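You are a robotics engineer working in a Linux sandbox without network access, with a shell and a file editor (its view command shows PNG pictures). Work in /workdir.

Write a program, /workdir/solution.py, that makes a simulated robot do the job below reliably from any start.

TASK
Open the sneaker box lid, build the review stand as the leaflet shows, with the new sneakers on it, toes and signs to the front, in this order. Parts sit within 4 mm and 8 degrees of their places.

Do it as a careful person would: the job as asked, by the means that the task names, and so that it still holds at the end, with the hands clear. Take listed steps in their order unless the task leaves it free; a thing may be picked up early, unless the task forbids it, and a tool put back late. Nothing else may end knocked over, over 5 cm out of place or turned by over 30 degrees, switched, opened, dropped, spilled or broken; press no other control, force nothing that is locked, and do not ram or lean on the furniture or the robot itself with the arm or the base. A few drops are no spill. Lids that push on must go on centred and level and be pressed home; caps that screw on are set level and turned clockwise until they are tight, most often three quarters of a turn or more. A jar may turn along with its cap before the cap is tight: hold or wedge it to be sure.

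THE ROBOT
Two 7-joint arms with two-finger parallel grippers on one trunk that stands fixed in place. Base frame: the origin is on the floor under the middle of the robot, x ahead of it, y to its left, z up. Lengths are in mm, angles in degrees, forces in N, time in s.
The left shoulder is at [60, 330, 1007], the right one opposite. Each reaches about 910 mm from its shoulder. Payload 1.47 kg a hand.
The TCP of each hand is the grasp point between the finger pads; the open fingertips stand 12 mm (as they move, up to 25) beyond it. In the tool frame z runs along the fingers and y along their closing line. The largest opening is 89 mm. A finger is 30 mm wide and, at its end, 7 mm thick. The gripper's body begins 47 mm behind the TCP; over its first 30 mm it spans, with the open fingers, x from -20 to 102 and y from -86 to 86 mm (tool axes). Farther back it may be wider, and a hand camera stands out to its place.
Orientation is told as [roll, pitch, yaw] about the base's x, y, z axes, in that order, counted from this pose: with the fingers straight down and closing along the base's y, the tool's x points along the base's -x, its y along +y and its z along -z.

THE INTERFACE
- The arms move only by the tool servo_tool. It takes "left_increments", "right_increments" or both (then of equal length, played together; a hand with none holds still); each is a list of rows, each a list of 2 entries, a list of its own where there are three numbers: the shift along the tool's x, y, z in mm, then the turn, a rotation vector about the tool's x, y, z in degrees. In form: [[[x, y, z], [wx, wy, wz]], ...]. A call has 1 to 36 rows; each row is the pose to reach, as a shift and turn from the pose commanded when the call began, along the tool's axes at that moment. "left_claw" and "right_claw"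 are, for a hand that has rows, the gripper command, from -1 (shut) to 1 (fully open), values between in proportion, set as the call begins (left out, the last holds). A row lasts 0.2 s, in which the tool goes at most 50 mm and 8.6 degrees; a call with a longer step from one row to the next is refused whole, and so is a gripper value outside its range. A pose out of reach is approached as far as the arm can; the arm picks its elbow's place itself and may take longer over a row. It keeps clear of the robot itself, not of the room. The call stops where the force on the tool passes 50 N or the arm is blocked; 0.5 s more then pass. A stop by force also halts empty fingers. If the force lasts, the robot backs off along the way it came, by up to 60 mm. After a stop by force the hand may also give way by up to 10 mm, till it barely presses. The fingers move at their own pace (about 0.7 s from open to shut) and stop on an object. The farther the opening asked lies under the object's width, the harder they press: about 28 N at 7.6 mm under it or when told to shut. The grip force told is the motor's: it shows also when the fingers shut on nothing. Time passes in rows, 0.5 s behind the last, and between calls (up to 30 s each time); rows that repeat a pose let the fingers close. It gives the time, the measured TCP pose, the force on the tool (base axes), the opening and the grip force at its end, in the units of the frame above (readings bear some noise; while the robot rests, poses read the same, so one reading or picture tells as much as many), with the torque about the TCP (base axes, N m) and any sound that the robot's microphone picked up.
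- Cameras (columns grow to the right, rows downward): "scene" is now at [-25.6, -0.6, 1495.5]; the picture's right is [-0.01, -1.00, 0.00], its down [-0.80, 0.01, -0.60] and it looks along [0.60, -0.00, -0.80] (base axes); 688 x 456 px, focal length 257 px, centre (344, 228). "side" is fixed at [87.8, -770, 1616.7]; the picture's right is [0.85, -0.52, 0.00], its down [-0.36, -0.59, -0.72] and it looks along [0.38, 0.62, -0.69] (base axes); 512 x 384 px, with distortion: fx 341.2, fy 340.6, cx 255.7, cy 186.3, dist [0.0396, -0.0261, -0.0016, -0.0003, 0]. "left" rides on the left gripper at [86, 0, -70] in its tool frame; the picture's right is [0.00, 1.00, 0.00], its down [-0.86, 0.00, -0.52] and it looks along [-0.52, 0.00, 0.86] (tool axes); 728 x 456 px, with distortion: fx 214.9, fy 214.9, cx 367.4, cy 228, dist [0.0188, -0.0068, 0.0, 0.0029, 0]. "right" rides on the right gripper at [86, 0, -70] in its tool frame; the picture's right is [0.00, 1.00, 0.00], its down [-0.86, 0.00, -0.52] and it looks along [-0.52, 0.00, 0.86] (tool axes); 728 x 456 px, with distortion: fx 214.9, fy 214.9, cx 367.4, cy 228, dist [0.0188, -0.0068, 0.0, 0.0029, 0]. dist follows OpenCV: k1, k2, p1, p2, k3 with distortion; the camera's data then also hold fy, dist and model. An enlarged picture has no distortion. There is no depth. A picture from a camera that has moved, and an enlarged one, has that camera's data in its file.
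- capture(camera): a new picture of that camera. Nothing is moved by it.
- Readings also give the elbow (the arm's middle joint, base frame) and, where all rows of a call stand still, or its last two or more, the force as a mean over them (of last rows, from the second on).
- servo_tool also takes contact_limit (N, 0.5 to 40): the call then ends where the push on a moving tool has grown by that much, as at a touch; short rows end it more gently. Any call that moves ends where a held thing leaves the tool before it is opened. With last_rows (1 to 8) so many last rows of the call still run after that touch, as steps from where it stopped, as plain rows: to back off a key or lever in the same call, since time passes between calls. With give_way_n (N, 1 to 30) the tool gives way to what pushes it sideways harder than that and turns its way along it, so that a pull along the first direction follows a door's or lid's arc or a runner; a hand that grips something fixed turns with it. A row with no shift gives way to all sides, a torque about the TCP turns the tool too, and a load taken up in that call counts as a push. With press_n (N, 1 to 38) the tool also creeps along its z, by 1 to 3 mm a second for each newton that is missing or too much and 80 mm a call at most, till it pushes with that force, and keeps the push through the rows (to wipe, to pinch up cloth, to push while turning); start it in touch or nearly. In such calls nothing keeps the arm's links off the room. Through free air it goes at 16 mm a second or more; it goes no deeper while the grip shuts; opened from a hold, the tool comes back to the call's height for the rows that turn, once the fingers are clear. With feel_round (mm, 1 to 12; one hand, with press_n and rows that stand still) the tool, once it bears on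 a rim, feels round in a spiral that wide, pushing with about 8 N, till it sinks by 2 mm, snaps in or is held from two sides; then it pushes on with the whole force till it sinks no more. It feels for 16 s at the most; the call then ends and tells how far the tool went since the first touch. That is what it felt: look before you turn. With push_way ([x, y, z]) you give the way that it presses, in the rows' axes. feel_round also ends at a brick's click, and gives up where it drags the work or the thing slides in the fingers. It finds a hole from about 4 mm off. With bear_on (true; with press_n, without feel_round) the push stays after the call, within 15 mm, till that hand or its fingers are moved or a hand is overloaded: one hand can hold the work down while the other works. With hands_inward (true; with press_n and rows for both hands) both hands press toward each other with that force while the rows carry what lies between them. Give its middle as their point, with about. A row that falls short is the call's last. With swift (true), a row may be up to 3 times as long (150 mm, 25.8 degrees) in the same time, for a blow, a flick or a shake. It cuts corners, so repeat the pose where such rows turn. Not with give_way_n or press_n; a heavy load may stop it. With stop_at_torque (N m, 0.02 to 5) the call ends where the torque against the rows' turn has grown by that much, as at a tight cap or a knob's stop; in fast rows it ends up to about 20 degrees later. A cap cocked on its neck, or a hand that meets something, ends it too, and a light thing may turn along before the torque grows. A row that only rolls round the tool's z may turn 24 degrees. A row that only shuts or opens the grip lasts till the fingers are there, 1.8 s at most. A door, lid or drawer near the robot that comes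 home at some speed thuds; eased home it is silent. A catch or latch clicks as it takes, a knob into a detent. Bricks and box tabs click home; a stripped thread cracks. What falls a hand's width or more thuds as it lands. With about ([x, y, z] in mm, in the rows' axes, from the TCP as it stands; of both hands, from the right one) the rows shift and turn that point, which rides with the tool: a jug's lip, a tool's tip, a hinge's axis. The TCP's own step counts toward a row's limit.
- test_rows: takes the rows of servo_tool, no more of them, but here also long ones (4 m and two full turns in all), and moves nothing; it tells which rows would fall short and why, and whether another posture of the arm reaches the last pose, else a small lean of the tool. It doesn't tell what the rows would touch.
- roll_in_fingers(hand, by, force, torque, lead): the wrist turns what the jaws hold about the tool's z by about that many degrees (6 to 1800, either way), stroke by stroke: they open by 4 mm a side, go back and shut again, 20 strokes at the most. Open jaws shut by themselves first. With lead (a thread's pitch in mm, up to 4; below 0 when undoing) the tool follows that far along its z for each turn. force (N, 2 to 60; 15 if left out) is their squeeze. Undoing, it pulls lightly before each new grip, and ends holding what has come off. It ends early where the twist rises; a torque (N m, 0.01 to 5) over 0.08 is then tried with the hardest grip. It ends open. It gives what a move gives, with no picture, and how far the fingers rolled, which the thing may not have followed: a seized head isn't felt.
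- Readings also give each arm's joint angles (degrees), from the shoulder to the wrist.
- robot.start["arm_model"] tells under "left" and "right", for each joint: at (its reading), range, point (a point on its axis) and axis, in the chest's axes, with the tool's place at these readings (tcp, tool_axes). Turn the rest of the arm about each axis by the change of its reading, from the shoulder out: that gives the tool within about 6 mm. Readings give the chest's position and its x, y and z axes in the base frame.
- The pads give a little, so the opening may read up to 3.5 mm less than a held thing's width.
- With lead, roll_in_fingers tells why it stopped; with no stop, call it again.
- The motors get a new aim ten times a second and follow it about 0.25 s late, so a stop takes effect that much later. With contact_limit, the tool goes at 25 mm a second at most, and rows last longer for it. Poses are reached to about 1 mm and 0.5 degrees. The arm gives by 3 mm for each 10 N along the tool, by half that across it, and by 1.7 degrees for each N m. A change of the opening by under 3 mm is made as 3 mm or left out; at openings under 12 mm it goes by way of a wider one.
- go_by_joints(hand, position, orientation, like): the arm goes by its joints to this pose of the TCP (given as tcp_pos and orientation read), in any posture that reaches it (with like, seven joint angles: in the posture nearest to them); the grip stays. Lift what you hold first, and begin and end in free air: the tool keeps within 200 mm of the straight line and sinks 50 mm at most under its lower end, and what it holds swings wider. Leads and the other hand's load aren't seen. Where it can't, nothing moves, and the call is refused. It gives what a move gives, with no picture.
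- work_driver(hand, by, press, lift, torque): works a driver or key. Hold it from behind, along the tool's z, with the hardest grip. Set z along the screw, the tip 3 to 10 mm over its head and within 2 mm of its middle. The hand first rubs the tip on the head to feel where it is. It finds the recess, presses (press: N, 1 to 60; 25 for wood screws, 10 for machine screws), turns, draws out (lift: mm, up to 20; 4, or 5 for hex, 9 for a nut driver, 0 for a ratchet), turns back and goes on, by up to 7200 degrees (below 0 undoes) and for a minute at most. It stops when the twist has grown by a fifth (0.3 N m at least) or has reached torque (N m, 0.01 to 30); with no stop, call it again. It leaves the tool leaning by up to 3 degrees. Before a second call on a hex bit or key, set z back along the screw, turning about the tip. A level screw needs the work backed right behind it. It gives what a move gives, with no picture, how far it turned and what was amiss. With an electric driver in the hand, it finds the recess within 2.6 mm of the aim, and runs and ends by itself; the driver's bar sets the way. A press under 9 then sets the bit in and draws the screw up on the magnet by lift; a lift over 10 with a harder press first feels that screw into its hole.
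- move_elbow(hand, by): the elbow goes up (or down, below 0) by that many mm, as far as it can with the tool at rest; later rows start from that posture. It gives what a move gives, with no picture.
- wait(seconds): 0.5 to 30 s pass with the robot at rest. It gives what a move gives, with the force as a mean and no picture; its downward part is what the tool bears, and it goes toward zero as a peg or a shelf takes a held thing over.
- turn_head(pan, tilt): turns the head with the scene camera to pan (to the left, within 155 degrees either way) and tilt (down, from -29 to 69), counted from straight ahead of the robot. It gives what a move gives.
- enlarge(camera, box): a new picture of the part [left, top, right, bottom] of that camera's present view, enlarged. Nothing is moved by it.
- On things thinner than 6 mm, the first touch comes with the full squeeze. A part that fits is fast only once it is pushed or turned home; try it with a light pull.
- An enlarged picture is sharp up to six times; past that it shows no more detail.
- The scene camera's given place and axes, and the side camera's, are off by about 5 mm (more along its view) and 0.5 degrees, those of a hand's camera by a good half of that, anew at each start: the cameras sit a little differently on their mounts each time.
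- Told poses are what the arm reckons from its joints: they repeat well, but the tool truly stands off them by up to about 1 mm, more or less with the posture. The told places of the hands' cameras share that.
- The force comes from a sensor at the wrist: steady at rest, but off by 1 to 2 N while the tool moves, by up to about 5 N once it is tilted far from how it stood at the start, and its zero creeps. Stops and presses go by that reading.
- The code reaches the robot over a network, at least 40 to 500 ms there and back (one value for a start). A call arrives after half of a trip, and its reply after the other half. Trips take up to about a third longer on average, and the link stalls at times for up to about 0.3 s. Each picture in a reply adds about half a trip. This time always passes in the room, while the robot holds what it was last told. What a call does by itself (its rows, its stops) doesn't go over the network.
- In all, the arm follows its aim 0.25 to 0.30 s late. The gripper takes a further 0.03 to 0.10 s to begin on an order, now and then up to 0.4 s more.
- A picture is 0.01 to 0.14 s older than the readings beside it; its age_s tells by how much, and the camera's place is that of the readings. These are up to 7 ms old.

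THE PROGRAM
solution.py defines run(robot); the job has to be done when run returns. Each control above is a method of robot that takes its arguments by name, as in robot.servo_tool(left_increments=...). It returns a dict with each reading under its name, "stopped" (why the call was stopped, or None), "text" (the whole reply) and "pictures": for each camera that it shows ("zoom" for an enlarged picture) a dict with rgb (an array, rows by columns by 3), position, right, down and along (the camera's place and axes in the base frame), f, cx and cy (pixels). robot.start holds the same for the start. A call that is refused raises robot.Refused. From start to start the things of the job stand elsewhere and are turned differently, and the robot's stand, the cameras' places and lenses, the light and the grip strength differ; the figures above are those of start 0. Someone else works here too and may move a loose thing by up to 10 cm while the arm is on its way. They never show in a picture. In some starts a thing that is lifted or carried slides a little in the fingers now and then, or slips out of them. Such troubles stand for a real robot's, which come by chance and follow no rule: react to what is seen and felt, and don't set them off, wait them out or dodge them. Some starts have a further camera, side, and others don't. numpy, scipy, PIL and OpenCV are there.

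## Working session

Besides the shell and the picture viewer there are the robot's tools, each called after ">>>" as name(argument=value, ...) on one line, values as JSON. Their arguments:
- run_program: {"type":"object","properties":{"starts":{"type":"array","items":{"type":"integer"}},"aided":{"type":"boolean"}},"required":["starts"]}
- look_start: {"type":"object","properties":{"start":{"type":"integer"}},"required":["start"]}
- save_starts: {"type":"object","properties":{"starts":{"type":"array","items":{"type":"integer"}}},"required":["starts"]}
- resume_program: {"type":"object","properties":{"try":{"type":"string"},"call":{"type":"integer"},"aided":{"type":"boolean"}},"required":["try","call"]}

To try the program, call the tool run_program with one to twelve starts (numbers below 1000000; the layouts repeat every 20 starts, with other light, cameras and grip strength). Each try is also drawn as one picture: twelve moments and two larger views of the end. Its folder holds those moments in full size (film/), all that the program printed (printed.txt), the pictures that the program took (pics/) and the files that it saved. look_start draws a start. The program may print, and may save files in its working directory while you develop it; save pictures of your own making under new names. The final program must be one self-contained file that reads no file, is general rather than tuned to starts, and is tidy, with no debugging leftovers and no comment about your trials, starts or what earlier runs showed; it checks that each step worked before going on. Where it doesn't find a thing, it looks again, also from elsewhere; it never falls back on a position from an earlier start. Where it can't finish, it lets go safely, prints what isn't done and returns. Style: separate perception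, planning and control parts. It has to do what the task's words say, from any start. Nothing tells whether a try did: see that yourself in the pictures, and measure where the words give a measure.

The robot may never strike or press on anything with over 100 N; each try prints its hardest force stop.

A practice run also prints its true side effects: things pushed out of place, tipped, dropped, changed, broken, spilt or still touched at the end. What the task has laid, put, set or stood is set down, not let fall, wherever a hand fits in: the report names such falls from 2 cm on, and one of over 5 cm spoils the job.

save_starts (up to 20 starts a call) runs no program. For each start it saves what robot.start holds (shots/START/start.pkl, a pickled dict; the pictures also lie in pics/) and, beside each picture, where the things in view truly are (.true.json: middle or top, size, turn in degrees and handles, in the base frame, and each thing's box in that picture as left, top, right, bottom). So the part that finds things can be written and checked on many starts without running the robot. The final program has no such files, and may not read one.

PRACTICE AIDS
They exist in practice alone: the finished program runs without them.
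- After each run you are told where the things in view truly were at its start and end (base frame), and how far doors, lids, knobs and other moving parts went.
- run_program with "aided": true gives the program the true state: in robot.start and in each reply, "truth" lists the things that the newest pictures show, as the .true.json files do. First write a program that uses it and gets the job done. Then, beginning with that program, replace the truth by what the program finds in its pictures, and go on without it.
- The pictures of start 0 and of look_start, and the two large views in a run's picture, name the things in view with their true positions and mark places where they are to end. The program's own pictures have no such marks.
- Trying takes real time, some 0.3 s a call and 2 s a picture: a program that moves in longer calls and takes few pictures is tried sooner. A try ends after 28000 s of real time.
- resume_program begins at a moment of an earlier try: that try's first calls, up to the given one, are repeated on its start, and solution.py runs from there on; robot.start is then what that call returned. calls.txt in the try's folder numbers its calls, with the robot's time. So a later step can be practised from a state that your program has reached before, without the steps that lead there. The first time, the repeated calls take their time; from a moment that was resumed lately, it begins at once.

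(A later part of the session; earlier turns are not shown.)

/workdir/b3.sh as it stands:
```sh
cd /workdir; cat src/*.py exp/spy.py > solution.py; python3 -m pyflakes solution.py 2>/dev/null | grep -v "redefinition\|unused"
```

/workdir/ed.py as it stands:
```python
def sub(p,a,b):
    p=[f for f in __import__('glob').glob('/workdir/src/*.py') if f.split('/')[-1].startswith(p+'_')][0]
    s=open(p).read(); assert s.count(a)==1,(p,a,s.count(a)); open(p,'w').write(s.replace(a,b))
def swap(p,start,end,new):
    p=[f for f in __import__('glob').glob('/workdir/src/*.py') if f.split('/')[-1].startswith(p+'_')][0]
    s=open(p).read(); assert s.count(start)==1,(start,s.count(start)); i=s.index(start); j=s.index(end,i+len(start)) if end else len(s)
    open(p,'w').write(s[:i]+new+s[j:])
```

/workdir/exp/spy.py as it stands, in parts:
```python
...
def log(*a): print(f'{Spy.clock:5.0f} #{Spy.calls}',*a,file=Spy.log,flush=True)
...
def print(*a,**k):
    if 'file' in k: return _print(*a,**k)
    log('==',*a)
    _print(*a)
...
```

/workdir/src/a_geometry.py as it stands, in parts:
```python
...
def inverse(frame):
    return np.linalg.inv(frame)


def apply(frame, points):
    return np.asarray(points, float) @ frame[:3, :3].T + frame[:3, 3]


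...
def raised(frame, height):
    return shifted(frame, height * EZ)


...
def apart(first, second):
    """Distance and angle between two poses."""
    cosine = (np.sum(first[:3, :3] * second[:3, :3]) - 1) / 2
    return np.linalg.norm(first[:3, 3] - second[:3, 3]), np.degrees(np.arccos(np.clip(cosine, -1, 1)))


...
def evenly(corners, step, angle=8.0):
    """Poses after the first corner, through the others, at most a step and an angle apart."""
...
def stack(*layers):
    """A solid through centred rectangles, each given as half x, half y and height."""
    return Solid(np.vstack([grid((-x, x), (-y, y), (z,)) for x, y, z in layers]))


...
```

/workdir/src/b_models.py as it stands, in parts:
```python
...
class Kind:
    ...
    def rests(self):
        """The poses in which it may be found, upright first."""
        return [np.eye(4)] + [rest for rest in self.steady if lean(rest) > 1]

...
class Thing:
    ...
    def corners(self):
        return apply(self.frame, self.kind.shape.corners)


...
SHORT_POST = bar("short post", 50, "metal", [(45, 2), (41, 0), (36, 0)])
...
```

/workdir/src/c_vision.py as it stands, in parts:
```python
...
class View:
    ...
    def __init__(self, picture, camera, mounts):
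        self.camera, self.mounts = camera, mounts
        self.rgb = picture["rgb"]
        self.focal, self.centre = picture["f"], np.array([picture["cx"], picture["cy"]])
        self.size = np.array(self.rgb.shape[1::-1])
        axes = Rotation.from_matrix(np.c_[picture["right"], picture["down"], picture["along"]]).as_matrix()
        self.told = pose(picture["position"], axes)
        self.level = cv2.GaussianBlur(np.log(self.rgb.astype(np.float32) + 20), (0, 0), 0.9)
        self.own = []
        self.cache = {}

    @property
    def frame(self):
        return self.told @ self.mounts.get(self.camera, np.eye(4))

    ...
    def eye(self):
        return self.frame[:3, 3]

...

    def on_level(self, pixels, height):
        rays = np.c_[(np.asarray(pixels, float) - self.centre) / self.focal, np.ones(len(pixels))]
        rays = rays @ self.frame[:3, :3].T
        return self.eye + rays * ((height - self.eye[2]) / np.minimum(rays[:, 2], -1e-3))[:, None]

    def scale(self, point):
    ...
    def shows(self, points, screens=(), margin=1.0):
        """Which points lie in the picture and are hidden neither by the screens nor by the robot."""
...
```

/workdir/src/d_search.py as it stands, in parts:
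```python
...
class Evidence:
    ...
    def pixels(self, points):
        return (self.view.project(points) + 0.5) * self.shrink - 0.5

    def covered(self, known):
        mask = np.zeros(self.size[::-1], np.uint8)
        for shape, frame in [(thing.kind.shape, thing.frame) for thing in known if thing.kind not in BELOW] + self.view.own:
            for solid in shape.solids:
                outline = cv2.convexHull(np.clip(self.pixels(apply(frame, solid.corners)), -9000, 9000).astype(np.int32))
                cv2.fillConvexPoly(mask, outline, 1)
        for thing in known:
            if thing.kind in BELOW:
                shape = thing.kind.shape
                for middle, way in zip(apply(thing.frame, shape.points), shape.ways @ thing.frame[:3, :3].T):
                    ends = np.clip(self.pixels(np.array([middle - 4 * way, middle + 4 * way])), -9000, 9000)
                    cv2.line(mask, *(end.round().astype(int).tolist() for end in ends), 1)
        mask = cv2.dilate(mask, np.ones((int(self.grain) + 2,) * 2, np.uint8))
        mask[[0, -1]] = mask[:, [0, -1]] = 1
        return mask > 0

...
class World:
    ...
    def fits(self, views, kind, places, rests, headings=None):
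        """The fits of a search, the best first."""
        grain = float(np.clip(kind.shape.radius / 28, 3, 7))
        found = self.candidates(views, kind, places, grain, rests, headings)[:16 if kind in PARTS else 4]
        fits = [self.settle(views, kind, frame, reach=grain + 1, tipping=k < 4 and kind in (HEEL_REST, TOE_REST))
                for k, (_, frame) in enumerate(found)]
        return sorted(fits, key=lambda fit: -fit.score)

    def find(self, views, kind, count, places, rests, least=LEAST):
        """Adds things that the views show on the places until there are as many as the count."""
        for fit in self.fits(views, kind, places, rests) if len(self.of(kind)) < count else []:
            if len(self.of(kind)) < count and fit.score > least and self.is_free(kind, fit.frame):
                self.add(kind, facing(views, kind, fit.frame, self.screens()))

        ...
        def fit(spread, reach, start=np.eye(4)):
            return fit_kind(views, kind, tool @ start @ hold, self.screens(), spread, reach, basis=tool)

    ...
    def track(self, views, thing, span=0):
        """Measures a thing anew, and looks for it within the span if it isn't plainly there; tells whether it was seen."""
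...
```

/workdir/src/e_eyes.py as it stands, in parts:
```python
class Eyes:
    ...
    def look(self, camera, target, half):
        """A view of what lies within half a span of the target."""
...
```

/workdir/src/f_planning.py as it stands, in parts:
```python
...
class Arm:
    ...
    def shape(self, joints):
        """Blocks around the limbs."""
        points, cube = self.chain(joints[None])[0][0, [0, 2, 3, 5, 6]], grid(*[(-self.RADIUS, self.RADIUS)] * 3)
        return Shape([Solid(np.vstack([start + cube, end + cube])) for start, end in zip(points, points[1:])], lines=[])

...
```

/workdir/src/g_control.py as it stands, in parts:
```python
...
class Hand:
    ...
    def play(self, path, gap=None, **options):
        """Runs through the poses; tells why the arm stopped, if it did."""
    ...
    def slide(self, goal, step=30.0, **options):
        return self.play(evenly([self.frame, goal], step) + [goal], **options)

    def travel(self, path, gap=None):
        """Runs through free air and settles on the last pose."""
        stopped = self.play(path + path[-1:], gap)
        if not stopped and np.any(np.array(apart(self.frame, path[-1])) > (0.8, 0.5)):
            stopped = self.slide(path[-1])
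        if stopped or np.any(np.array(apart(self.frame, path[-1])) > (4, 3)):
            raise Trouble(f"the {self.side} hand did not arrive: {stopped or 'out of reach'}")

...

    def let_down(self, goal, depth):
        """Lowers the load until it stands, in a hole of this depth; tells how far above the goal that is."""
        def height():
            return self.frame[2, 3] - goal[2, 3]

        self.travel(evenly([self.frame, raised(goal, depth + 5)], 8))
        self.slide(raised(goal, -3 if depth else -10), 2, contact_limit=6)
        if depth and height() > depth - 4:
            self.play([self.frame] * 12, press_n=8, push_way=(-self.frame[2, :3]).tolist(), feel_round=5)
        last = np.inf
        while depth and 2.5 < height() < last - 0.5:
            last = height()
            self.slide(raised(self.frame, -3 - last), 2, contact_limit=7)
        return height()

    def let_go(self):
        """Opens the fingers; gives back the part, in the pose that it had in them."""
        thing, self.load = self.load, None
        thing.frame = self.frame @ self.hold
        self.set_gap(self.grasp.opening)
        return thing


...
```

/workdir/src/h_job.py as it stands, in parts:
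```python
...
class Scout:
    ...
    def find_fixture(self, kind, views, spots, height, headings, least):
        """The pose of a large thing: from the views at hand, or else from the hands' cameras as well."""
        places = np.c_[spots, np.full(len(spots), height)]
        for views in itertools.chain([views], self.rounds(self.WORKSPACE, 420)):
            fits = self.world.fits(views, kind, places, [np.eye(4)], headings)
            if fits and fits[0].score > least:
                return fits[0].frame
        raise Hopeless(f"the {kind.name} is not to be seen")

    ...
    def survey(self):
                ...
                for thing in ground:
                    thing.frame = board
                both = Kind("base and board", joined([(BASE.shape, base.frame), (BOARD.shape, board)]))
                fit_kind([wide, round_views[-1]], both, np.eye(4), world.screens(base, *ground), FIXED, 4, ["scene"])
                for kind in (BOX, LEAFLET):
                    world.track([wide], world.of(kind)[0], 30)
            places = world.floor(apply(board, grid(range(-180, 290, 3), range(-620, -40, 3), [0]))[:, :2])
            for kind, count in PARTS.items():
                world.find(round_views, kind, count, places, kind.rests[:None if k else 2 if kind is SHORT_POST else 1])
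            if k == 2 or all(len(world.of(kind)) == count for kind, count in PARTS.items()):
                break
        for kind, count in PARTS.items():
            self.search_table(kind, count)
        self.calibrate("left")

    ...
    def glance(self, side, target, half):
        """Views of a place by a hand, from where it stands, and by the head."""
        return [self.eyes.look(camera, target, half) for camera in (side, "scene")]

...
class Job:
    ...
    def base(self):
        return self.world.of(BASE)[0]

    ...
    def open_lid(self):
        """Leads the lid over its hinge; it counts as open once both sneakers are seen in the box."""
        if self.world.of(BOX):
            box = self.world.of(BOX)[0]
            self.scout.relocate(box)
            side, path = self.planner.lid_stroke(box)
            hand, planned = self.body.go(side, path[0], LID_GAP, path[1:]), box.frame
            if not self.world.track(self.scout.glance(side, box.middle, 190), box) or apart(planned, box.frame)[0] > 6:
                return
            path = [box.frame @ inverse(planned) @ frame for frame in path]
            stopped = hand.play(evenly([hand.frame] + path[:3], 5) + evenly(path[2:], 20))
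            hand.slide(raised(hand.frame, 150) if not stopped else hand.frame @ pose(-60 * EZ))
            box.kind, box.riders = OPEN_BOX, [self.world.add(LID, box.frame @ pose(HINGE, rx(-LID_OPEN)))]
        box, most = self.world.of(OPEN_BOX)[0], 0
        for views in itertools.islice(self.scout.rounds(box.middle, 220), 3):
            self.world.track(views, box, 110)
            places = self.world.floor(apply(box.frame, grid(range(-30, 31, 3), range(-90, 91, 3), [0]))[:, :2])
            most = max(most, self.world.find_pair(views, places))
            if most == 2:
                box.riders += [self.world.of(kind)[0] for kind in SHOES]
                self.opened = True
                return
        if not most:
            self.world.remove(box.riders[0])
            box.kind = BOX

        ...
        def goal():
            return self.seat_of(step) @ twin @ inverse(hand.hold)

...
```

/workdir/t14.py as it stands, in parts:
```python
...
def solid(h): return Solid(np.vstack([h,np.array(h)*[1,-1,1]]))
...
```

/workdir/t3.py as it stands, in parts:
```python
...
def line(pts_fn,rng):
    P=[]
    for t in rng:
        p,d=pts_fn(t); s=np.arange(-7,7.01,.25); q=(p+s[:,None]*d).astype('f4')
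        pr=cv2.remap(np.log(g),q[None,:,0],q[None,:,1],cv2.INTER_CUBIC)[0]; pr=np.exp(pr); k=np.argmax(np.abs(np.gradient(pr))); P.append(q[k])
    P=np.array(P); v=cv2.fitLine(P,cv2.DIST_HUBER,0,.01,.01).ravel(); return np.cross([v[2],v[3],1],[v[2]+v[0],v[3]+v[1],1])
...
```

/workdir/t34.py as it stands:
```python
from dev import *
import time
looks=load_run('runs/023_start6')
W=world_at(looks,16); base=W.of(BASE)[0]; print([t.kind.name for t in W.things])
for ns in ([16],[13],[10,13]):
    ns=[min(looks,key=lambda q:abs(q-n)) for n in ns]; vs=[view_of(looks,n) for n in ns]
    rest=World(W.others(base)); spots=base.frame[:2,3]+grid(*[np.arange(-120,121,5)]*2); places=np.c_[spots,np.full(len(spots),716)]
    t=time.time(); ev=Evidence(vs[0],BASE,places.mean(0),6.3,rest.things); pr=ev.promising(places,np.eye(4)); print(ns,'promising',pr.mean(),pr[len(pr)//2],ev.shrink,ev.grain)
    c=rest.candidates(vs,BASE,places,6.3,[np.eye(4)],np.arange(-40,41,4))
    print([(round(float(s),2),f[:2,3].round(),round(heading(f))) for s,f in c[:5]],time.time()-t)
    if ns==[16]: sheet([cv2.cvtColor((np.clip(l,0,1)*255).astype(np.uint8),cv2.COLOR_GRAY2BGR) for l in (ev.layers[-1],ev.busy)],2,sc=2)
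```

View /workdir/pics/m1.png

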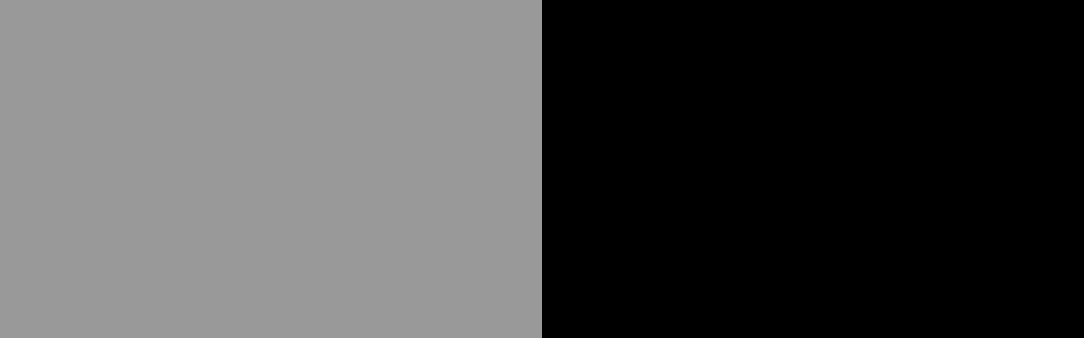

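```bash
cd /workdir && cat > e3.py <<'E'
from ed import *
sub('c','''    def on_level(self, pixels, height):
        rays = np.c_[(np.asarray(pixels, float) - self.centre) / self.focal, np.ones(len(pixels))]
        rays = rays @ self.frame[:3, :3].T
        return self.eye + rays * ((height - self.eye[2]) / np.minimum(rays[:, 2], -1e-3))[:, None]
''','''    def in_front(self, corners):
        """Points that span the part of a convex body that lies in front of the camera."""
        depths = (corners - self.eye) @ self.frame[:3, 2] - 20
        ahead, behind = (index.ravel() for index in np.meshgrid(np.flatnonzero(depths > 0), np.flatnonzero(depths <= 0)))
        shares = depths[ahead] / (depths[ahead] - depths[behind])
        return np.vstack([corners[depths > 0], corners[ahead] + shares[:, None] * (corners[behind] - corners[ahead])])
''')
sub('c','''        self.own = []
        self.cache = {}
''','''        self.own = []
''')
sub('d','''            for solid in shape.solids:
                outline = cv2.convexHull(np.clip(self.pixels(apply(frame, solid.corners)), -9000, 9000).astype(np.int32))
                cv2.fillConvexPoly(mask, outline, 1)
''','''            for corners in filter(len, (self.view.in_front(apply(frame, solid.corners)) for solid in shape.solids)):
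                cv2.fillConvexPoly(mask, cv2.convexHull(self.pixels(corners).astype(np.int32)), 1)
''')
sub('d','''                for middle, way in zip(apply(thing.frame, shape.points), shape.ways @ thing.frame[:3, :3].T):
                    ends = np.clip(self.pixels(np.array([middle - 4 * way, middle + 4 * way])), -9000, 9000)
                    cv2.line(mask, *(end.round().astype(int).tolist() for end in ends), 1)
''','''                shown = self.view.shows(apply(thing.frame, shape.points))
                ends = [self.pixels(apply(thing.frame, (shape.points + side * shape.ways)[shown])) for side in (-4, 4)]
                cv2.polylines(mask, list(np.stack(ends, 1).round().astype(np.int32)), False, 1)
''')
swap('g','    def let_down(','    def let_go(','''    def let_down(self, goal, depth):
        """Lowers the load until it stands, in a hole of this depth; tells how far above the goal that is."""
        def push():
            last, height = np.inf, self.frame[2, 3] - goal[2, 3]
            while 2.5 < height < last - 0.7:
                self.slide(raised(self.frame, -3 - height), 2, contact_limit=6)
                last, height = height, self.frame[2, 3] - goal[2, 3]
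            return height

        self.travel(evenly([self.frame, raised(goal, depth + 5)], 8))
        if not depth:
            self.slide(raised(goal, -10), 2, contact_limit=5)
        elif push() > depth - 5:
            self.play([self.frame] * 12, press_n=8, push_way=(-self.frame[2, :3]).tolist(), feel_round=5)
            push()
        return self.frame[2, 3] - goal[2, 3]

''')
sub('h','''            fits = self.world.fits(views, kind, places, [np.eye(4)], headings)
            if fits and fits[0].score > least:
                return fits[0].frame
''','''            fits = [fit for fit in self.world.fits(views, kind, places, [np.eye(4)], headings) if fit.score > least]
            if fits:
                return max(fits, key=lambda fit: fit.score * fit.count ** 0.5).frame
''')
sub('h','''            if not self.world.track(self.scout.glance(side, box.middle, 190), box) or apart(planned, box.frame)[0] > 6:
                return
            path = [box.frame @ inverse(planned) @ frame for frame in path]
''','''            self.world.track([self.eyes.look("scene", box.middle, 260)], box, 110)
            if apart(planned, box.frame)[0] > 8:
                return
''')
sub('h','world.find(round_views, kind, count, places, kind.rests[:None if k else 2 if kind is SHORT_POST else 1])','world.find(round_views, kind, count, places, kind.rests[:None if k else 2 if kind is SHORT_POST else 1], (0.55, 0.48, 0.42)[k])')
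E
python3 e3.py; grep -n "on_level\|\.cache\b" src/*.py; python3 t34.py; cat t17.py; sed -n 1,40p t11.py
```

```text
src/b_models.py:16:@functools.cache
src/b_models.py:33:@functools.cache
src/f_planning.py:111:@functools.cache
src/f_planning.py:174:        crowding, moves = functools.cache(lambda grasp: self.crowding(grasp, thing.frame, things)), []
['box', 'base', 'leaflet']
[16] promising 1.0 True 0.37280374520650666 2.5
[(0.86, array([546.,  94.]), 0), (0.57, array([666.,  94.]), 0), (0.55, array([551., 184.]), 4), (0.54, array([531.,   9.]), 0), (0.53, array([581.,  39.]), -12)] 0.3343360424041748
[13] promising 1.0 True 0.373890476678879 2.5
[(0.86, array([546.,  94.]), 0), (0.54, array([536., 124.]), 16), (0.52, array([551., -16.]), 0), (0.52, array([561.,   9.]), 0), (0.5, array([456.,  94.]), 0)] 0.2708103656768799
[9, 13] promising 1.0 True 0.37171371757556165 2.5
[(0.84, array([546.,  94.]), 0), (0.5, array([456.,  94.]), 0), (0.5, array([636.,  94.]), 0), (0.49, array([551., -21.]), 4), (0.48, array([541., 124.]), 16)] 0.4570465087890625
from t11 import *
import time,sys
for s in map(int,sys.argv[1:]):
    V,T,W,g=calibrated(s); vs=[V[n] for n in('s_right','sur0','sur1')]; M=W.of(MAT)[0].frame
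    for t in T:
        if t.kind in(BOX,LEAFLET): W.add(t.kind,t.frame)
    places=W.floor(apply(M,grid(np.arange(-180,290,3),np.arange(-620,-40,3),[0]))[:,:2]); o=f'{s} cal {g.score:.2f}'
    for k,n in ((SIGN,1),(HEEL_REST,2),(TOE_REST,2),(PLATE,1),(MAST,1),(LONG_POST,2),(SHORT_POST,2)):
        c=W.candidates(vs,k,places,3,k.rests[:2 if k is SHORT_POST else 1]); o+=f'\n   {k.name:11s}'
        fits=sorted(((W.settle(vs,k,f,tipping=k in(HEEL_REST,) and i<4),i) for i,(_,f) in enumerate(c)),key=lambda a:-a[0].score); got=0
        for f,i in fits:
            th=Thing(k,f.frame)
            if any(np.linalg.norm(t.middle-th.middle)<16 for t in W.of(k)): continue
            if got==n: o+=f' next {f.score:.2f} lean {lean(f.frame):.0f}'; break
            if k.ink is not None: th.frame=th.frame@k.likes[np.argmax([ink_seen(vs,k,th.frame@l,W.screens()) for l in k.likes])]
            W.things.append(th); got+=1; tr=min((t for t in T if t.kind is k),key=lambda t:np.linalg.norm(t.middle-th.middle))
            o+=f' #{i} {f.score:.2f} e{np.linalg.norm(th.middle-tr.middle):.1f} a{min(apart(th.frame,tr.frame@w)[1] for w in k.twins):.1f} |'
    print(o)
from dev import *
S={s:L(f'runs/018_start{s}/survey.pkl') for s in (21,25,26,29,30,34,35,38)}
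if __name__=='__main__':
    sheet([S[s][0][n]['rgb'][...,::-1] for s in (21,29,34,38) for n in ('s_all','s_right','sur0')],3,sc=.75)
NAMES={'short stand post':SHORT_POST,'long stand post':LONG_POST,'sign mast':MAST,'score plate':PLATE,'toe rest':TOE_REST,'heel rest':HEEL_REST,'title sign':SIGN,'stand base':BASE}
def thing_of(t):
    k=NAMES[t['name']]; R=rz(t['yaw']+90)
    if t['tilt']>60: R=rz(-t["yaw"])@ry(90)
    return Thing(k,pose(np.array(t['centre'])-R@k.shape.middle,R))
def truth_things(truth,fix=True):
    seen={(t['name'],tuple(t['centre'])):t for t in truth}
    T=[thing_of(t) for t in seen.values() if t['name'] in NAMES]
    X,Y,_=[t for t in truth if t['name']=='sneaker box lid'][0]['centre']
    if fix: T+=[Thing(k,pose((X+x,Y+y,z))) for k,x,y,z in((BOX,0,11.5,716),(MAT,0,-321,716),(RACK,0,-321,716),(LEAFLET,259,-241,710))]
    return T
def calibrated(s):
    T=truth_things(S[s][1]); m={}; V={n:View(p,p['camera'],m) for n,p in S[s][0].items()}; B=[t for t in T if t.kind is BASE][0]
    for n,v in V.items():
        if v.camera!='scene': v.own=[(Shape(hand_shape(88).solids[:5],lines=[]),S[s][0][n]['hands'][v.camera][0])]
    W=World(); c=W.candidates([V['s_all']],BASE,grid(*(np.arange(-32,33,8)+a for a in B.frame[:2,3]),[716]),7,[np.eye(4)],[heading(B.frame)])
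    rough=fit_kind([V['s_all']],BASE,c[0][1],reach=8).frame
    f=fit_kind([V[f'cal{i}'] for i in range(3)],BASE,B.frame,spread=(30,30,1,1e-3,1e-3,30),reach=8,calibrate=['right']).frame
    v=V['s_all']; m['scene']=inverse(v.told)@f@inverse(rough)@v.frame
    W.add(BASE,f); M=[t for t in T if t.kind is MAT][0].frame
    M=fit_kind([V[n] for n in('cal0','cal1','cal2','sur0','sur1')],BOARD,M,[(t.kind.shape,t.frame) for t in T if t.kind not in(MAT,RACK)],reach=5).frame
    g=fit_kind([V['s_right'],V['s_left'],v],Kind("",joined([(BASE.shape,f),(BOARD.shape,M)])),np.eye(4),[(t.kind.shape,t.frame) for t in T if t.kind not in(MAT,RACK,BASE)],spread=[1e-3]*6,reach=4,calibrate=['scene'])
    for k in (MAT,RACK,TABLE,CLUTTER): W.add(k,M)
    return V,T,W,g
```

```bash
cd /workdir && python3 -c "
import cv2,numpy as np
m=np.zeros((5,5),np.uint8); cv2.polylines(m,list(np.zeros((0,2,2),np.int32)),False,1); print('ok')"; sh b3.sh; cat > lg.sh <<'E'
# condensed log: lg.sh folder
grep -v "  fits\|  add\|servo_tool stopped in row [0-9]* ([a-z]* hand): \(the force on the tool changed\|it sank\)\|track base.*True 0.[5-9].* \[[0-2]\.\|let_down\|TASK open" $1/log.txt | sed 's/ yaw-\?[01] / /g; s/ tilt [01]\.[0-9]\/[01]//g' | cut -c1-${2:-170}
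E
```

```text
ok
```

>>> run_program(starts=[6,1,10,14], aided=true)

```text
start 6: the program ran to its end; ended at 1260 s after 617 calls; force stops 0; side effects: none; picture: runs/024_start6/film.png
truly, at the start (base frame, mm): sneaker box lid middle [545.0, 371.0, 831.0], turned to -0.0 degrees (shut 0.0, open 165.0); stand base middle [545.0, 90.0, 728.0], turned -90.0 degrees; short stand post middle [777.0, -121.0, 735.0], turned -164.0 degrees; short stand post middle [748.0, -445.0, 735.0], turned -130.0 degrees; heel rest middle [530.0, -135.0, 735.0], turned -90.0 degrees; toe rest middle [464.0, -103.0, 732.0], turned -92.0 degrees; long stand post middle [663.0, -190.0, 761.0], turned -90.0 degrees; long stand post middle [663.0, -240.0, 761.0], turned -90.0 degrees; heel rest middle [542.0, -297.0, 735.0], turned -77.0 degrees; toe rest middle [432.0, -383.0, 732.0], turned 126.0 degrees; sign mast middle [663.0, -340.0, 811.0], turned -90.0 degrees; title sign middle [604.0, -161.0, 749.0], turned 92.0 degrees; score plate middle [597.0, -335.0, 738.0], turned -90.0 degrees
truly, at the end (base frame, mm): sneaker box lid middle [546.0, 611.0, 872.0], turned to 165.0 degrees (shut 0.0, open 165.0); stand base middle [545.0, 90.0, 728.0], turned -90.0 degrees; short stand post middle [512.0, 152.0, 747.0], turned -90.0 degrees; short stand post middle [644.0, 152.0, 747.0], turned -180.0 degrees; heel rest middle [647.0, 152.0, 776.0], turned -90.0 degrees; toe rest middle [512.0, 152.0, 773.0], turned -90.0 degrees; right trail sneaker middle [545.0, 152.0, 826.0], turned -180.0 degrees; long stand post middle [511.0, 28.0, 767.0], turned -90.0 degrees; long stand post middle [644.0, 28.0, 767.0], turned 90.0 degrees; heel rest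 middle [647.0, 28.0, 816.0], turned -90.0 degrees; toe rest middle [511.0, 28.0, 813.0], turned 90.0 degrees; left trail sneaker middle [544.0, 26.0, 866.0], turned -179.0 degrees; sign mast middle [663.0, -340.0, 811.0], turned -180.0 degrees; title sign middle [604.0, -161.0, 749.0], turned 92.0 degrees; score plate middle [437.0, 90.0, 744.0], turned -90.0 degrees; sneaker box middle [545.0, 386.0, 775.0], turned -90.0 degrees
truly, parts that move: sneaker box lid turns from 0 (shut) to 165 (open) degrees: -0 at the start, -0 to 165 on the way, 165 at the end; right long carton flap turns from 0 (shut) to 160 (open) degrees: 0 at the start, 0 to 0 on the way, 0 at the end
trying to place the mast: the right hand finds no way
trying to place the mast: the right hand finds no way
trying to place the mast: the right hand finds no way
trying to place the mast: the right hand finds no way
trying to place the mast: the right hand finds no way
trying to place the mast: the right hand finds no way
trying to place the mast: the right hand finds no way
trying to place the mast: the right hand finds no way
trying to place the mast: the right hand finds no way
trying to place the mast: the right hand finds no way
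trying to place the mast: the right hand finds no way
trying to place the mast: the right hand finds no way
given up: could not place the mast
not done: the mast, the title sign
clock 1260.2 calls 617 looks 115 cpu 148

start 1: the program ran to its end; ended at 781 s after 389 calls; force stops 0; side effects: none; picture: runs/024_start1/film.png
truly, at the start (base frame, mm): sneaker box lid middle [645.0, 371.0, 831.0], turned to -0.0 degrees (shut 0.0, open 165.0); stand base middle [645.0, 90.0, 728.0], turned -90.0 degrees; short stand post middle [889.0, -129.0, 735.0], turned -81.0 degrees; short stand post middle [520.0, -319.0, 741.0], turned -66.0 degrees; heel rest middle [631.0, -135.0, 735.0], turned -90.0 degrees; toe rest middle [540.0, -140.0, 732.0], turned -90.0 degrees; long stand post middle [763.0, -190.0, 761.0], turned -90.0 degrees; long stand post middle [763.0, -240.0, 761.0], turned -90.0 degrees; heel rest middle [842.0, -326.0, 729.0], turned 104.0 degrees; toe rest middle [604.0, -435.0, 726.0], turned -180.0 degrees; sign mast middle [763.0, -340.0, 811.0], turned -90.0 degrees; title sign middle [701.0, -175.0, 749.0], turned -90.0 degrees; score plate middle [697.0, -335.0, 738.0], turned -90.0 degrees
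truly, at the end (base frame, mm): sneaker box lid middle [647.0, 612.0, 872.0], turned to 165.0 degrees (shut 0.0, open 165.0); stand base middle [602.0, 89.0, 728.0], turned -91.0 degrees; short stand post middle [569.0, 151.0, 747.0], turned -90.0 degrees; short stand post middle [701.0, 150.0, 747.0], turned -91.0 degrees; heel rest middle [631.0, -135.0, 735.0], turned -90.0 degrees; toe rest middle [540.0, -140.0, 732.0], turned -90.0 degrees; right trail sneaker middle [645.0, 439.0, 763.0], turned 179.0 degrees; long stand post middle [552.0, 32.0, 785.0], turned 91.0 degrees; long stand post middle [700.0, 26.0, 767.0], turned -90.0 degrees; heel rest middle [842.0, -326.0, 729.0], turned 104.0 degrees; toe rest middle [604.0, -435.0, 726.0], turned -180.0 degrees; left trail sneaker middle [644.0, 337.0, 763.0], turned 179.0 degrees; sign mast middle [763.0, -340.0, 811.0], turned -90.0 degrees; title sign middle [536.0, -301.0, 749.0], turned -90.0 degrees; score plate middle [494.0, 91.0, 744.0], turned -91.0 degrees; sneaker box middle [645.0, 388.0, 775.0], turned -91.0 degrees
truly, parts that move: sneaker box lid turns from 0 (shut) to 165 (open) degrees: -0 at the start, -0 to 165 on the way, 165 at the end; left long carton flap turns from 0 (shut) to 160 (open) degrees: 0 at the start, 0 to 0 on the way, 0 at the end
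trying to place the front short post: it is not seen to sit right
trying to place the rear long post: it does not go in
trying to set down the long post: it does not come to stand
trying to set down the long post: it does not come to stand
trying to place the front long post: it does not go in
trying to set down the long post: there is no room for it
trying to set down the long post: there is no room for it
trying to set down the long post: there is no room for it
trying to set down the long post: there is no room for it
trying to set down the long post: there is no room for it
trying to set down the long post: there is no room for it
trying to set down the long post: there is no room for it
trying to set down the long post: there is no room for it
trying to set down the long post: there is no room for it
given up: could not set down the long post
not done: the front long post, the right heel rest, the left heel rest, the right toe rest, the left toe rest, the right sneaker, the left sneaker, the mast, the title sign
clock 781.4 calls 389 looks 97 cpu 225

start 10: the program ran to its end; ended at 1165 s after 505 calls; force stops 0; side effects: none; picture: runs/024_start10/film.png
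truly, at the start (base frame, mm): sneaker box lid middle [645.0, 321.0, 831.0], turned to -0.0 degrees (shut 0.0, open 165.0); stand base middle [608.0, 4.0, 728.0], turned 93.0 degrees; short stand post middle [833.0, -188.0, 735.0], turned 52.0 degrees; short stand post middle [760.0, -433.0, 741.0], turned 52.0 degrees; heel rest middle [630.0, -185.0, 735.0], turned -90.0 degrees; toe rest middle [552.0, -220.0, 732.0], turned -107.0 degrees; long stand post middle [763.0, -240.0, 761.0], turned -90.0 degrees; long stand post middle [763.0, -290.0, 761.0], turned -90.0 degrees; heel rest middle [630.0, -315.0, 735.0], turned -90.0 degrees; toe rest middle [532.0, -396.0, 732.0], turned -138.0 degrees; sign mast middle [763.0, -390.0, 811.0], turned -90.0 degrees; title sign middle [701.0, -225.0, 749.0], turned -90.0 degrees; score plate middle [697.0, -385.0, 738.0], turned -90.0 degrees
truly, at the end (base frame, mm): sneaker box lid middle [647.0, 562.0, 872.0], turned to 165.0 degrees (shut 0.0, open 165.0); stand base middle [609.0, 4.0, 728.0], turned 93.0 degrees; short stand post middle [646.0, -56.0, 747.0], turned -177.0 degrees; short stand post middle [514.0, -63.0, 747.0], turned 93.0 degrees; heel rest middle [511.0, -63.0, 776.0], turned 93.0 degrees; toe rest middle [646.0, -56.0, 773.0], turned -87.0 degrees; right trail sneaker middle [614.0, -59.0, 826.0], turned 3.0 degrees; long stand post middle [508.0, 61.0, 767.0], turned 3.0 degrees; long stand post middle [640.0, 68.0, 767.0], turned 3.0 degrees; heel rest middle [504.0, 61.0, 816.0], turned 93.0 degrees; toe rest middle [640.0, 68.0, 813.0], turned 92.0 degrees; left trail sneaker middle [606.0, 66.0, 866.0], turned 3.0 degrees; sign mast middle [501.0, -1.0, 817.0], turned 3.0 degrees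; title sign middle [501.0, -1.0, 930.0], turned 93.0 degrees; score plate middle [717.0, 9.0, 744.0], turned 93.0 degrees; sneaker box middle [645.0, 337.0, 775.0], turned -91.0 degrees
truly, parts that move: sneaker box lid turns from 0 (shut) to 165 (open) degrees: -0 at the start, -0 to 165 on the way, 165 at the end; left long carton flap turns from 0 (shut) to 160 (open) degrees: 0 at the start, 0 to 0 on the way, 0 at the end
trying to turn the base to the front: the left hand finds no way
trying to turn the base to the front: the left hand finds no way
trying to turn the base to the front: the left hand finds no way
trying to turn the base to the front: the left hand finds no way
trying to turn the base to the front: the left hand finds no way
trying to turn the base to the front: the left hand finds no way
trying to turn the base to the front: the left hand finds no way
trying to turn the base to the front: the left hand finds no way
trying to place the left toe rest: the toe rest slipped out
done: the box is open and the stand is built
clock 1164.9 calls 505 looks 122 cpu 186

start 14: the program ran to its end; ended at 1255 s after 600 calls; force stops 0; side effects: none; picture: runs/024_start14/film.png
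truly, at the start (base frame, mm): sneaker box lid middle [645.0, 171.0, 831.0], turned to -0.0 degrees (shut 0.0, open 165.0); stand base middle [645.0, -110.0, 728.0], turned -90.0 degrees; short stand post middle [828.0, -385.0, 735.0], turned 100.0 degrees; short stand post middle [827.0, -515.0, 718.0], turned 15.0 degrees; heel rest middle [616.0, -309.0, 735.0], turned -95.0 degrees; toe rest middle [540.0, -340.0, 732.0], turned -90.0 degrees; long stand post middle [763.0, -390.0, 761.0], turned -90.0 degrees; long stand post middle [763.0, -440.0, 761.0], turned -90.0 degrees; heel rest middle [824.0, -569.0, 729.0], turned -84.0 degrees; toe rest middle [626.0, -574.0, 732.0], turned 8.0 degrees; sign mast middle [763.0, -540.0, 811.0], turned -90.0 degrees; title sign middle [701.0, -375.0, 749.0], turned -90.0 degrees; score plate middle [697.0, -535.0, 738.0], turned -90.0 degrees
truly, at the end (base frame, mm): sneaker box lid middle [647.0, 412.0, 872.0], turned to 165.0 degrees (shut 0.0, open 165.0); stand base middle [604.0, -112.0, 728.0], turned -91.0 degrees; short stand post middle [703.0, -50.0, 747.0], turned 179.0 degrees; short stand post middle [571.0, -49.0, 747.0], turned -91.0 degrees; heel rest middle [705.0, -175.0, 816.0], turned -90.0 degrees; toe rest middle [570.0, -173.0, 813.0], turned -89.0 degrees; right trail sneaker middle [601.0, -49.0, 826.0], turned -179.0 degrees; long stand post middle [570.0, -174.0, 767.0], turned 0.0 degrees; long stand post middle [702.0, -175.0, 767.0], turned -91.0 degrees; heel rest middle [706.0, -50.0, 776.0], turned -91.0 degrees; toe rest middle [570.0, -49.0, 773.0], turned -91.0 degrees; left trail sneaker middle [601.0, -174.0, 866.0], turned -178.0 degrees; sign mast middle [630.0, -139.0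, 748.0], turned 23.0 degrees; title sign middle [708.0, -349.0, 749.0], turned -58.0 degrees; score plate middle [496.0, -110.0, 744.0], turned -91.0 degrees
truly, parts that move: sneaker box lid turns from 0 (shut) to 165 (open) degrees: -0 at the start, -0 to 165 on the way, 165 at the end; left long carton flap turns from 0 (shut) to 160 (open) degrees: 0 at the start, 0 to 0 on the way, 0 at the end; right long carton flap turns from 0 (shut) to 160 (open) degrees: 0 at the start, 0 to 0 on the way, 0 at the end
trying to place the right sneaker: it is not seen to sit right
trying to place the mast: the right hand finds no way
trying to set down the mast: the mast slipped out
trying to place the mast: the robot refused: it found no way there; nothing moved
trying to set down the mast: the robot refused: it found no way there; nothing moved
trying to set down the mast: the robot refused: it found no way there; nothing moved
trying to set down the mast: the robot refused: it found no way there; nothing moved
trying to set down the mast: the robot refused: it found no way there; nothing moved
trying to set down the mast: the robot refused: it found no way there; nothing moved
trying to set down the mast: the robot refused: it found no way there; nothing moved
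trying to set down the mast: the robot refused: it found no way there; nothing moved
trying to set down the mast: the robot refused: it found no way there; nothing moved
trying to set down the mast: the robot refused: it found no way there; nothing moved
trying to set down the mast: the robot refused: it found no way there; nothing moved
given up: could not set down the mast
not done: the mast, the title sign
clock 1254.3 calls 588 looks 139 cpu 219
```

```bash
cd /workdir; echo "== 6"; sh lg.sh runs/024_start6 | grep -A22 "placed left sneaker"; echo "== 10"; sh lg.sh runs/024_start10 330 | grep -A8 "placed score"; sh lg.sh runs/024_start10 | grep -B8 -A25 "slipped"; echo == 14;  sh lg.sh runs/024_start14 | grep -A45 "placed left sneaker"
```

```text
== 6
  666 #336 == placed left sneaker
  666 #336 MOVE ('mast', 'right', 24, 'direct', 'tilt 30>30 w16 at [ 664.  -338.3  811. ] margin 2.5')
  680 #342   track mast [342] True 0.82 n153 [0.7 3.5] ERR[ 0.4  1.5 -0. ] yaw-4
  687 #345   pinch 16.0 [ 0.2 -0.7  0.5] [-8. 33. -4. 87. 35. 69. 67.]
  690 #346    NO ROUTE right [ 663.7 -340.9  935.7] [653.9  86.1 938.3]
  698 #349    NO ROUTE right [ 399.7 -399.4 1121. ] [653.9  86.1 938.3]
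  701 #351 == trying to place the mast: the right hand finds no way
  701 #351 TASK free
  707 #356   hold [355, 356] 0.88 n203 [0.1 0.5 2.6] [-0.1 -0.2  0.1] was ERR[0.4 1.5 0.2] now ERR[ 1.2  1.1 -1.1]
  714 #358     down  [ 0.1 -0.2 -1.5] [0.6 0.  3.3]
  718 #360 MOVE ('mast', 'right', 18, 'direct', 'tilt 30>30 w16 at [ 663.9 -338.7  809.5] margin 2.5')
  727 #364   track mast [364] True 0.84 n150 [3.9 3.5] ERR[ 0.4  3.9 -1.5] yaw-4
  735 #368   pinch 16.0 [-0.3 -0.2  0.1] [  0.  33. -14.  88.  40.  70.  64.]
  738 #369    NO ROUTE right [ 662.1 -337.2  933.7] [653.9  86.1 938.3]
  746 #372    NO ROUTE right [ 399.4 -399.3 1120.4] [653.9  86.1 938.3]
  750 #375 == trying to place the mast: the right hand finds no way
  750 #375 TASK free
  757 #380   hold [379, 380] 0.90 n199 [ 2.4  0.4 -0.9] [-0.  -0.1  0.1] was ERR[-0.2  1.4  0.5] now ERR[ 1.3  0.9 -1.9]
  765 #383     down  [ 0.4 -1.1 -1.7] [-0.2 -0.1  3.6]
  769 #385 MOVE ('mast', 'right', 18, 'direct', 'tilt 30>30 w16 at [ 663.8 -339.3  809.3] margin 2.5')
  778 #389   track mast [389] True 0.75 n45 [2.6 0.6] ERR[ 0.1  1.7 -1.7]
  786 #393   pinch 16.0 [ 0.  -0.3 -0.4] [ 36.  38. -35.  88. -11.  63. 101.]
  789 #394    NO ROUTE right [ 662.7 -335.5  933.2] [653.9  86.1 938.3]
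== 10
  265 #97 == placed score plate
  265 #97 TASK face_front
  280 #101     go_by_joints None  
  280 #101    NO ROUTE left [ 401.1  400.8 1120.3] [717.3  13.2 832.1]
  283 #103    NO ROUTE left [ 399.8  399.8 1119.5] [717.3  13.2 832.1]
  286 #105 == trying to turn the base to the front: the left hand finds no way
  286 #105 TASK face_front
  286 #105    NO ROUTE left [ 399.7  399.8 1119.5] [717.3  13.2 832.1]
  291 #107    NO ROUTE left [ 399.9  399.9 1120.7] [717.3  13.2 832.1]
  766 #320   hold [319, 320] 0.83 n321 [0.3 0.  0. ] [-0. -0.  0.] was ERR[0.3 0.3 0.8] now ERR[0.3 0.  0.7]
  775 #323     down  [-0.3  0.2  0.9] [-0.2 -0.5  1. ]
  779 #327   seated right toe rest [326, 327] True 0.87/0.87 n410 [ 0.4 -0.3  0. ] [ 0.3 -0.6 -0.2] ERR[ 0.4 -0.1 -0.5] 
  779 #327 == placed right toe rest
  779 #327 MOVE ('toe rest', 'right', 11, 'direct', 'tilt 15>15 w42 at [ 532.1 -395.4  732.5] margin 2.5')
  787 #330   track toe rest [330] True 0.84 n171 [1.6 0.1] ERR[ 1.3 -0.4  0.5]
  794 #333   pinch 42.1 [-0.1 -0.1  0.4] [-45.  39.  46. 113. -45.  60. -15.]
  801 #336     servo_tool stopped in row 14 (right hand): the held thing left the tool; the commanded pose is now the measured one  
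  801 #336 == trying to place the left toe rest: the toe rest slipped out
  801 #336 TASK free
  803 #337 TASK find_lost
  832 #353   track toe rest [348, 352, 353] True 0.21 n657 [62.3 70.2] ERR[-11.8 -22.3   3. ] tilt 68.7/0
  832 #353 TASK review
  861 #362   seated score plate [357, 361, 362] True 0.68/0.74 n272 [-0.1  0.1 -0. ] [ 0.1  0.  -0.1] ERR[ 0.8 -0.  -0. ] [0.0, -0.2, 0.0, 0.0]
  861 #362   seated front long post [357, 361, 362] True 0.52/0.56 n376 [-0.1  0.3 -0. ] [-0.1 -0.4 -0.7] ERR[ 1.5 -0.7 -0. ] 
  861 #362   seated right heel rest [357, 361, 362] True 0.60/0.66 n768 [-0.3  0.3 -0. ] [-0.6 -0.7 -0. ] ERR[0.6 0.5 0.5] 
  861 #362   seated left heel rest [357, 361, 362] True 0.64/0.67 n732 [-0.5  0.3 -0. ] [ 0.   0.5 -0. ] ERR[-1.4  0.6 -0.6] 
  861 #362   seated right toe rest [357, 361, 362] True 0.71/0.72 n656 [ 0.3  0.  -0. ] [-0.  -1.  -0.1] ERR[ 0.9 -0.2  0.5] 
  861 #362 MOVE ('toe rest', 'right', 50, 'direct', 'tilt 15>15 w42 at [ 586.6 -161.8  732.5] margin 0.5')
  874 #366   track toe rest [366] True 0.83 n182 [1.1 0. ] ERR[0.4 0.2 0.5]
  882 #369   pinch 42.1 [-0.2 -0.1  0.2] [ -30.   63.   60.   90.  -44.   70. -117.]
  889 #374   seated front long post [373, 374] True 0.76/0.74 n130 [-0.   0.1  0. ] [ 0.1 -0.  -0. ] ERR[0.6 0.3 0. ] 
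  889 #374   hold [373, 374] 0.62 n321 [0.2 0.  0. ] [ 0. -0. -0.] was ERR[0.1 0.1 0.4] now ERR[0.1 0.3 0.5]
  898 #377     down  [-0.2  0.2  0.7] [-0.5 -0.6  4.8]
  903 #381   seated left toe rest [380, 381] True 0.81/0.83 n409 [-0.3 -0.4 -0. ] [ 0.1  0.2 -0.3] ERR[1.  0.6 0.5] 
  903 #381 == placed left toe rest
  903 #381 MOVE ('right sneaker', 'left', 19, 'direct', 'tilt 5>5 w8 at [643.1 388.4 764. ] margin 2.5')
  914 #385     go_by_joints None  
  918 #388   track right sneaker [388] True 0.64 n330 [1.4 1. ] ERR[-0.4 -0.1  1.2]
  928 #392   pinch 7.3 [0.2 0.3 0.2] [-4. 48. -1. 76.  8. 56. -4.]
  940 #398   hold [397, 398] 0.54 n245 [-0.8  2.3  1.1] [ 0.1  3.7 -0.7] was ERR[-0.4 -2.3  4.3] tilt 0.2/4 now ERR[-0.8  1.2 -0.5] tilt 3.8/4
  950 #402     down  [ 0.2 -0.1 -0.5] [0.1 0.3 0.8]
  969 #411   seated right sneaker [407, 410, 411] True 0.67/0.68 n1277 [-1.2  0.8 -0. ] [-0.   0.2  0.2] ERR[-1.9  0.1 -0. ] 
  969 #411 == placed right sneaker
== 14
 1000 #476 == placed left sneaker
 1000 #476 MOVE ('mast', 'right', 15, 'direct', 'tilt 15>15 w16 at [ 764.7 -341.5  810.7] margin 2.5')
 1014 #482   track mast [482] True 0.79 n72 [0.6 0.4] ERR[ 2.3 -0.6 -0.3]
 1022 #486   pinch 16.0 [0.4 0.2 0.1] [ 1. 41. -3. 80.  3. 44. -3.]
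 1027 #488    NO ROUTE right [ 764.1 -341.6  915.3] [ 709.7 -113.1  923.4]
 1034 #491    NO ROUTE right [ 400.  -400.1 1119.4] [ 709.7 -113.1  923.4]
 1038 #493 == trying to place the mast: the right hand finds no way
 1038 #493 TASK free
 1041 #495     servo_tool stopped in row 8 (right hand): the held thing left the tool; the commanded pose is now the measured one  
 1041 #495 == trying to set down the mast: the mast slipped out
 1041 #495 TASK free
 1043 #496 TASK find_lost
 1053 #504   track mast [499, 503, 504] True 0.17 n363 [141.5  58.3] ERR[-74.8 -58.    0. ] yaw-32
 1053 #504 TASK review
 1073 #512   seated score plate [507, 511, 512] True 0.45/0.56 n195 [-4.7  0.5 -1.5] [ 0.   7.5 -0.2] ERR[-0.7  1.1 -0.1] tilt 6.7/1 [0.26, 0.0, 0.0, 0.0]
 1073 #512   seated right sneaker [507, 511, 512] True 0.53/0.64 n1209 [-0.1  0.6 -2.2] [ 0.3 -0.1  1.9] ERR[ 0.5 -0.6  0.9] 
 1073 #512   seated left sneaker [507, 511, 512] True 0.48/0.60 n1178 [ 0.2  0.7 -2.8] [-0.   0.1  1.7] ERR[0.6 0.7 0.2] 
 1080 #516   seated score plate [511, 515, 516] True 0.39/0.71 n187 [-11.2   1.4  -0.2] [ 1.1 16.9  0.8] ERR[-4.   2.2  0.3] tilt 16.1/1 [0.31, 0.0, 0.0, 0.0]
 1086 #520   seated score plate [515, 519, 520] True 0.56/0.52 n204 [ 0.9  0.3 -0. ] [-0.4  4.1  0.1] ERR[0.1 0.9 1.5] tilt 3.3/0 [0.25, 0.0, 0.0, 0.0]
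 1086 #520 MOVE ('mast', 'right', 79, 'direct', 'tilt 45>46 w16 at [ 667.9 -498.9  724. ] margin 2.5')
 1097 #524   track mast [524] True 0.72 n106 [0.9 0.2] ERR[  1.   -1.5 -10. ] yaw-37 tilt 90.0/84
 1104 #527   pinch 16.0 [0.5 0.7 0.1] [ -17.   30.    8.  124. -124.   27.  145.]
 1121 #534   track base [533] True 0.63 n49 [15.8  8.1] ERR[ -6.3 -15.3   3.1] yaw8
 1121 #534   hold [533, 534] 0.72 n137 [-3.  -0.2 -1.1] [ 0.2  6.8 -0.1] was ERR[11.3  0.2 -0.4]74 now ERR[ 2.1 -0.2  0.2] tilt 6.2/174
 1125 #538   track base [537] True 0.51 n21 [12.6  6.6] ERR[ -1.  -26.7   3.1] yaw15
 1125 #538   hold [537, 538] 0.62 n108 [0.  0.1 0. ] [-0.1  0.1  0.1] was ERR[ 1.8 -0.2  1.1]78 now ERR[1.6 0.  1. ]78
 1131 #540     down  [-0.3 -0.3 14.4] [0.6 0.  2.8]
 1133 #541     down  [-0.9 -0.9 14.3] [0.8 0.3 3.4]
 1150 #542     down feel [-2.1 -5.8 13.6] [1.9 1.1 8. ]
 1152 #543     down  [-2.9 -6.1 13.8] [1.5 0.9 3.8]
 1157 #549   track base [548] True 0.45 n14 [6.2 3. ] ERR[ -1.6 -31.9   3.1] yaw18
 1157 #549   hold [548, 549] 0.64 n136 [-1.7  0.1 -1.6] [-0.   6.7  0. ] was ERR[4.  0.9 1.4] yaw678 now ERR[ 0.  -0.3  1.3] yaw15 tilt 5.9/174
 1164 #552     down  [-0.   1.6 26. ] [-0.9  0.3  4.9]
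 1181 #553     down feel [ 2.1  3.7 21.9] [-1.1  0.6  8.5]
 1183 #554     down  [ 1.8  3.4 21.4] [-1.   0.4  5.3]
 1187 #559   track base [558] False 0.20 n0 [0. 0.] ERR[ -1.6 -31.9   3.1] yaw18
 1187 #559    NO ROUTE right [ 680.2 -120.   945.8] [ 539.1 -132.6 1010.6]
 1187 #559    NO ROUTE right [ 680.2 -120.   945.8] [ 400. -400. 1120.]
 1193 #560 == trying to place the mast: the robot refused: it found no way there; nothing moved
 1193 #560 TASK free
 1193 #560    NO ROUTE right [ 680.1 -120.2 1080.3] [ 763.8 -516.5  935.4]
 1193 #561    TEST [('right hand would fall short', 'row 12, 13, 14, 15, 16, 17, 18, 19, 20, 21, 22, 23, 24, 25, 26, 27, 28, 29 (row 12: joint 6 at its end (1 is at the s
 1197 #562 == trying to set down the mast: the robot refused: it found no way there; nothing moved
 1197 #562 TASK free
 1197 #562    NO ROUTE right [ 680.2 -120.5 1079.9] [ 763.8 -516.5  935.4]
 1197 #563    TEST [('right hand would fall short', 'row 13, 14, 15, 16, 17, 18, 19, 20, 21, 22, 23, 24, 25, 26, 27, 28, 29, 30 (row 13: joint 6 at its end (1 is at the s
```

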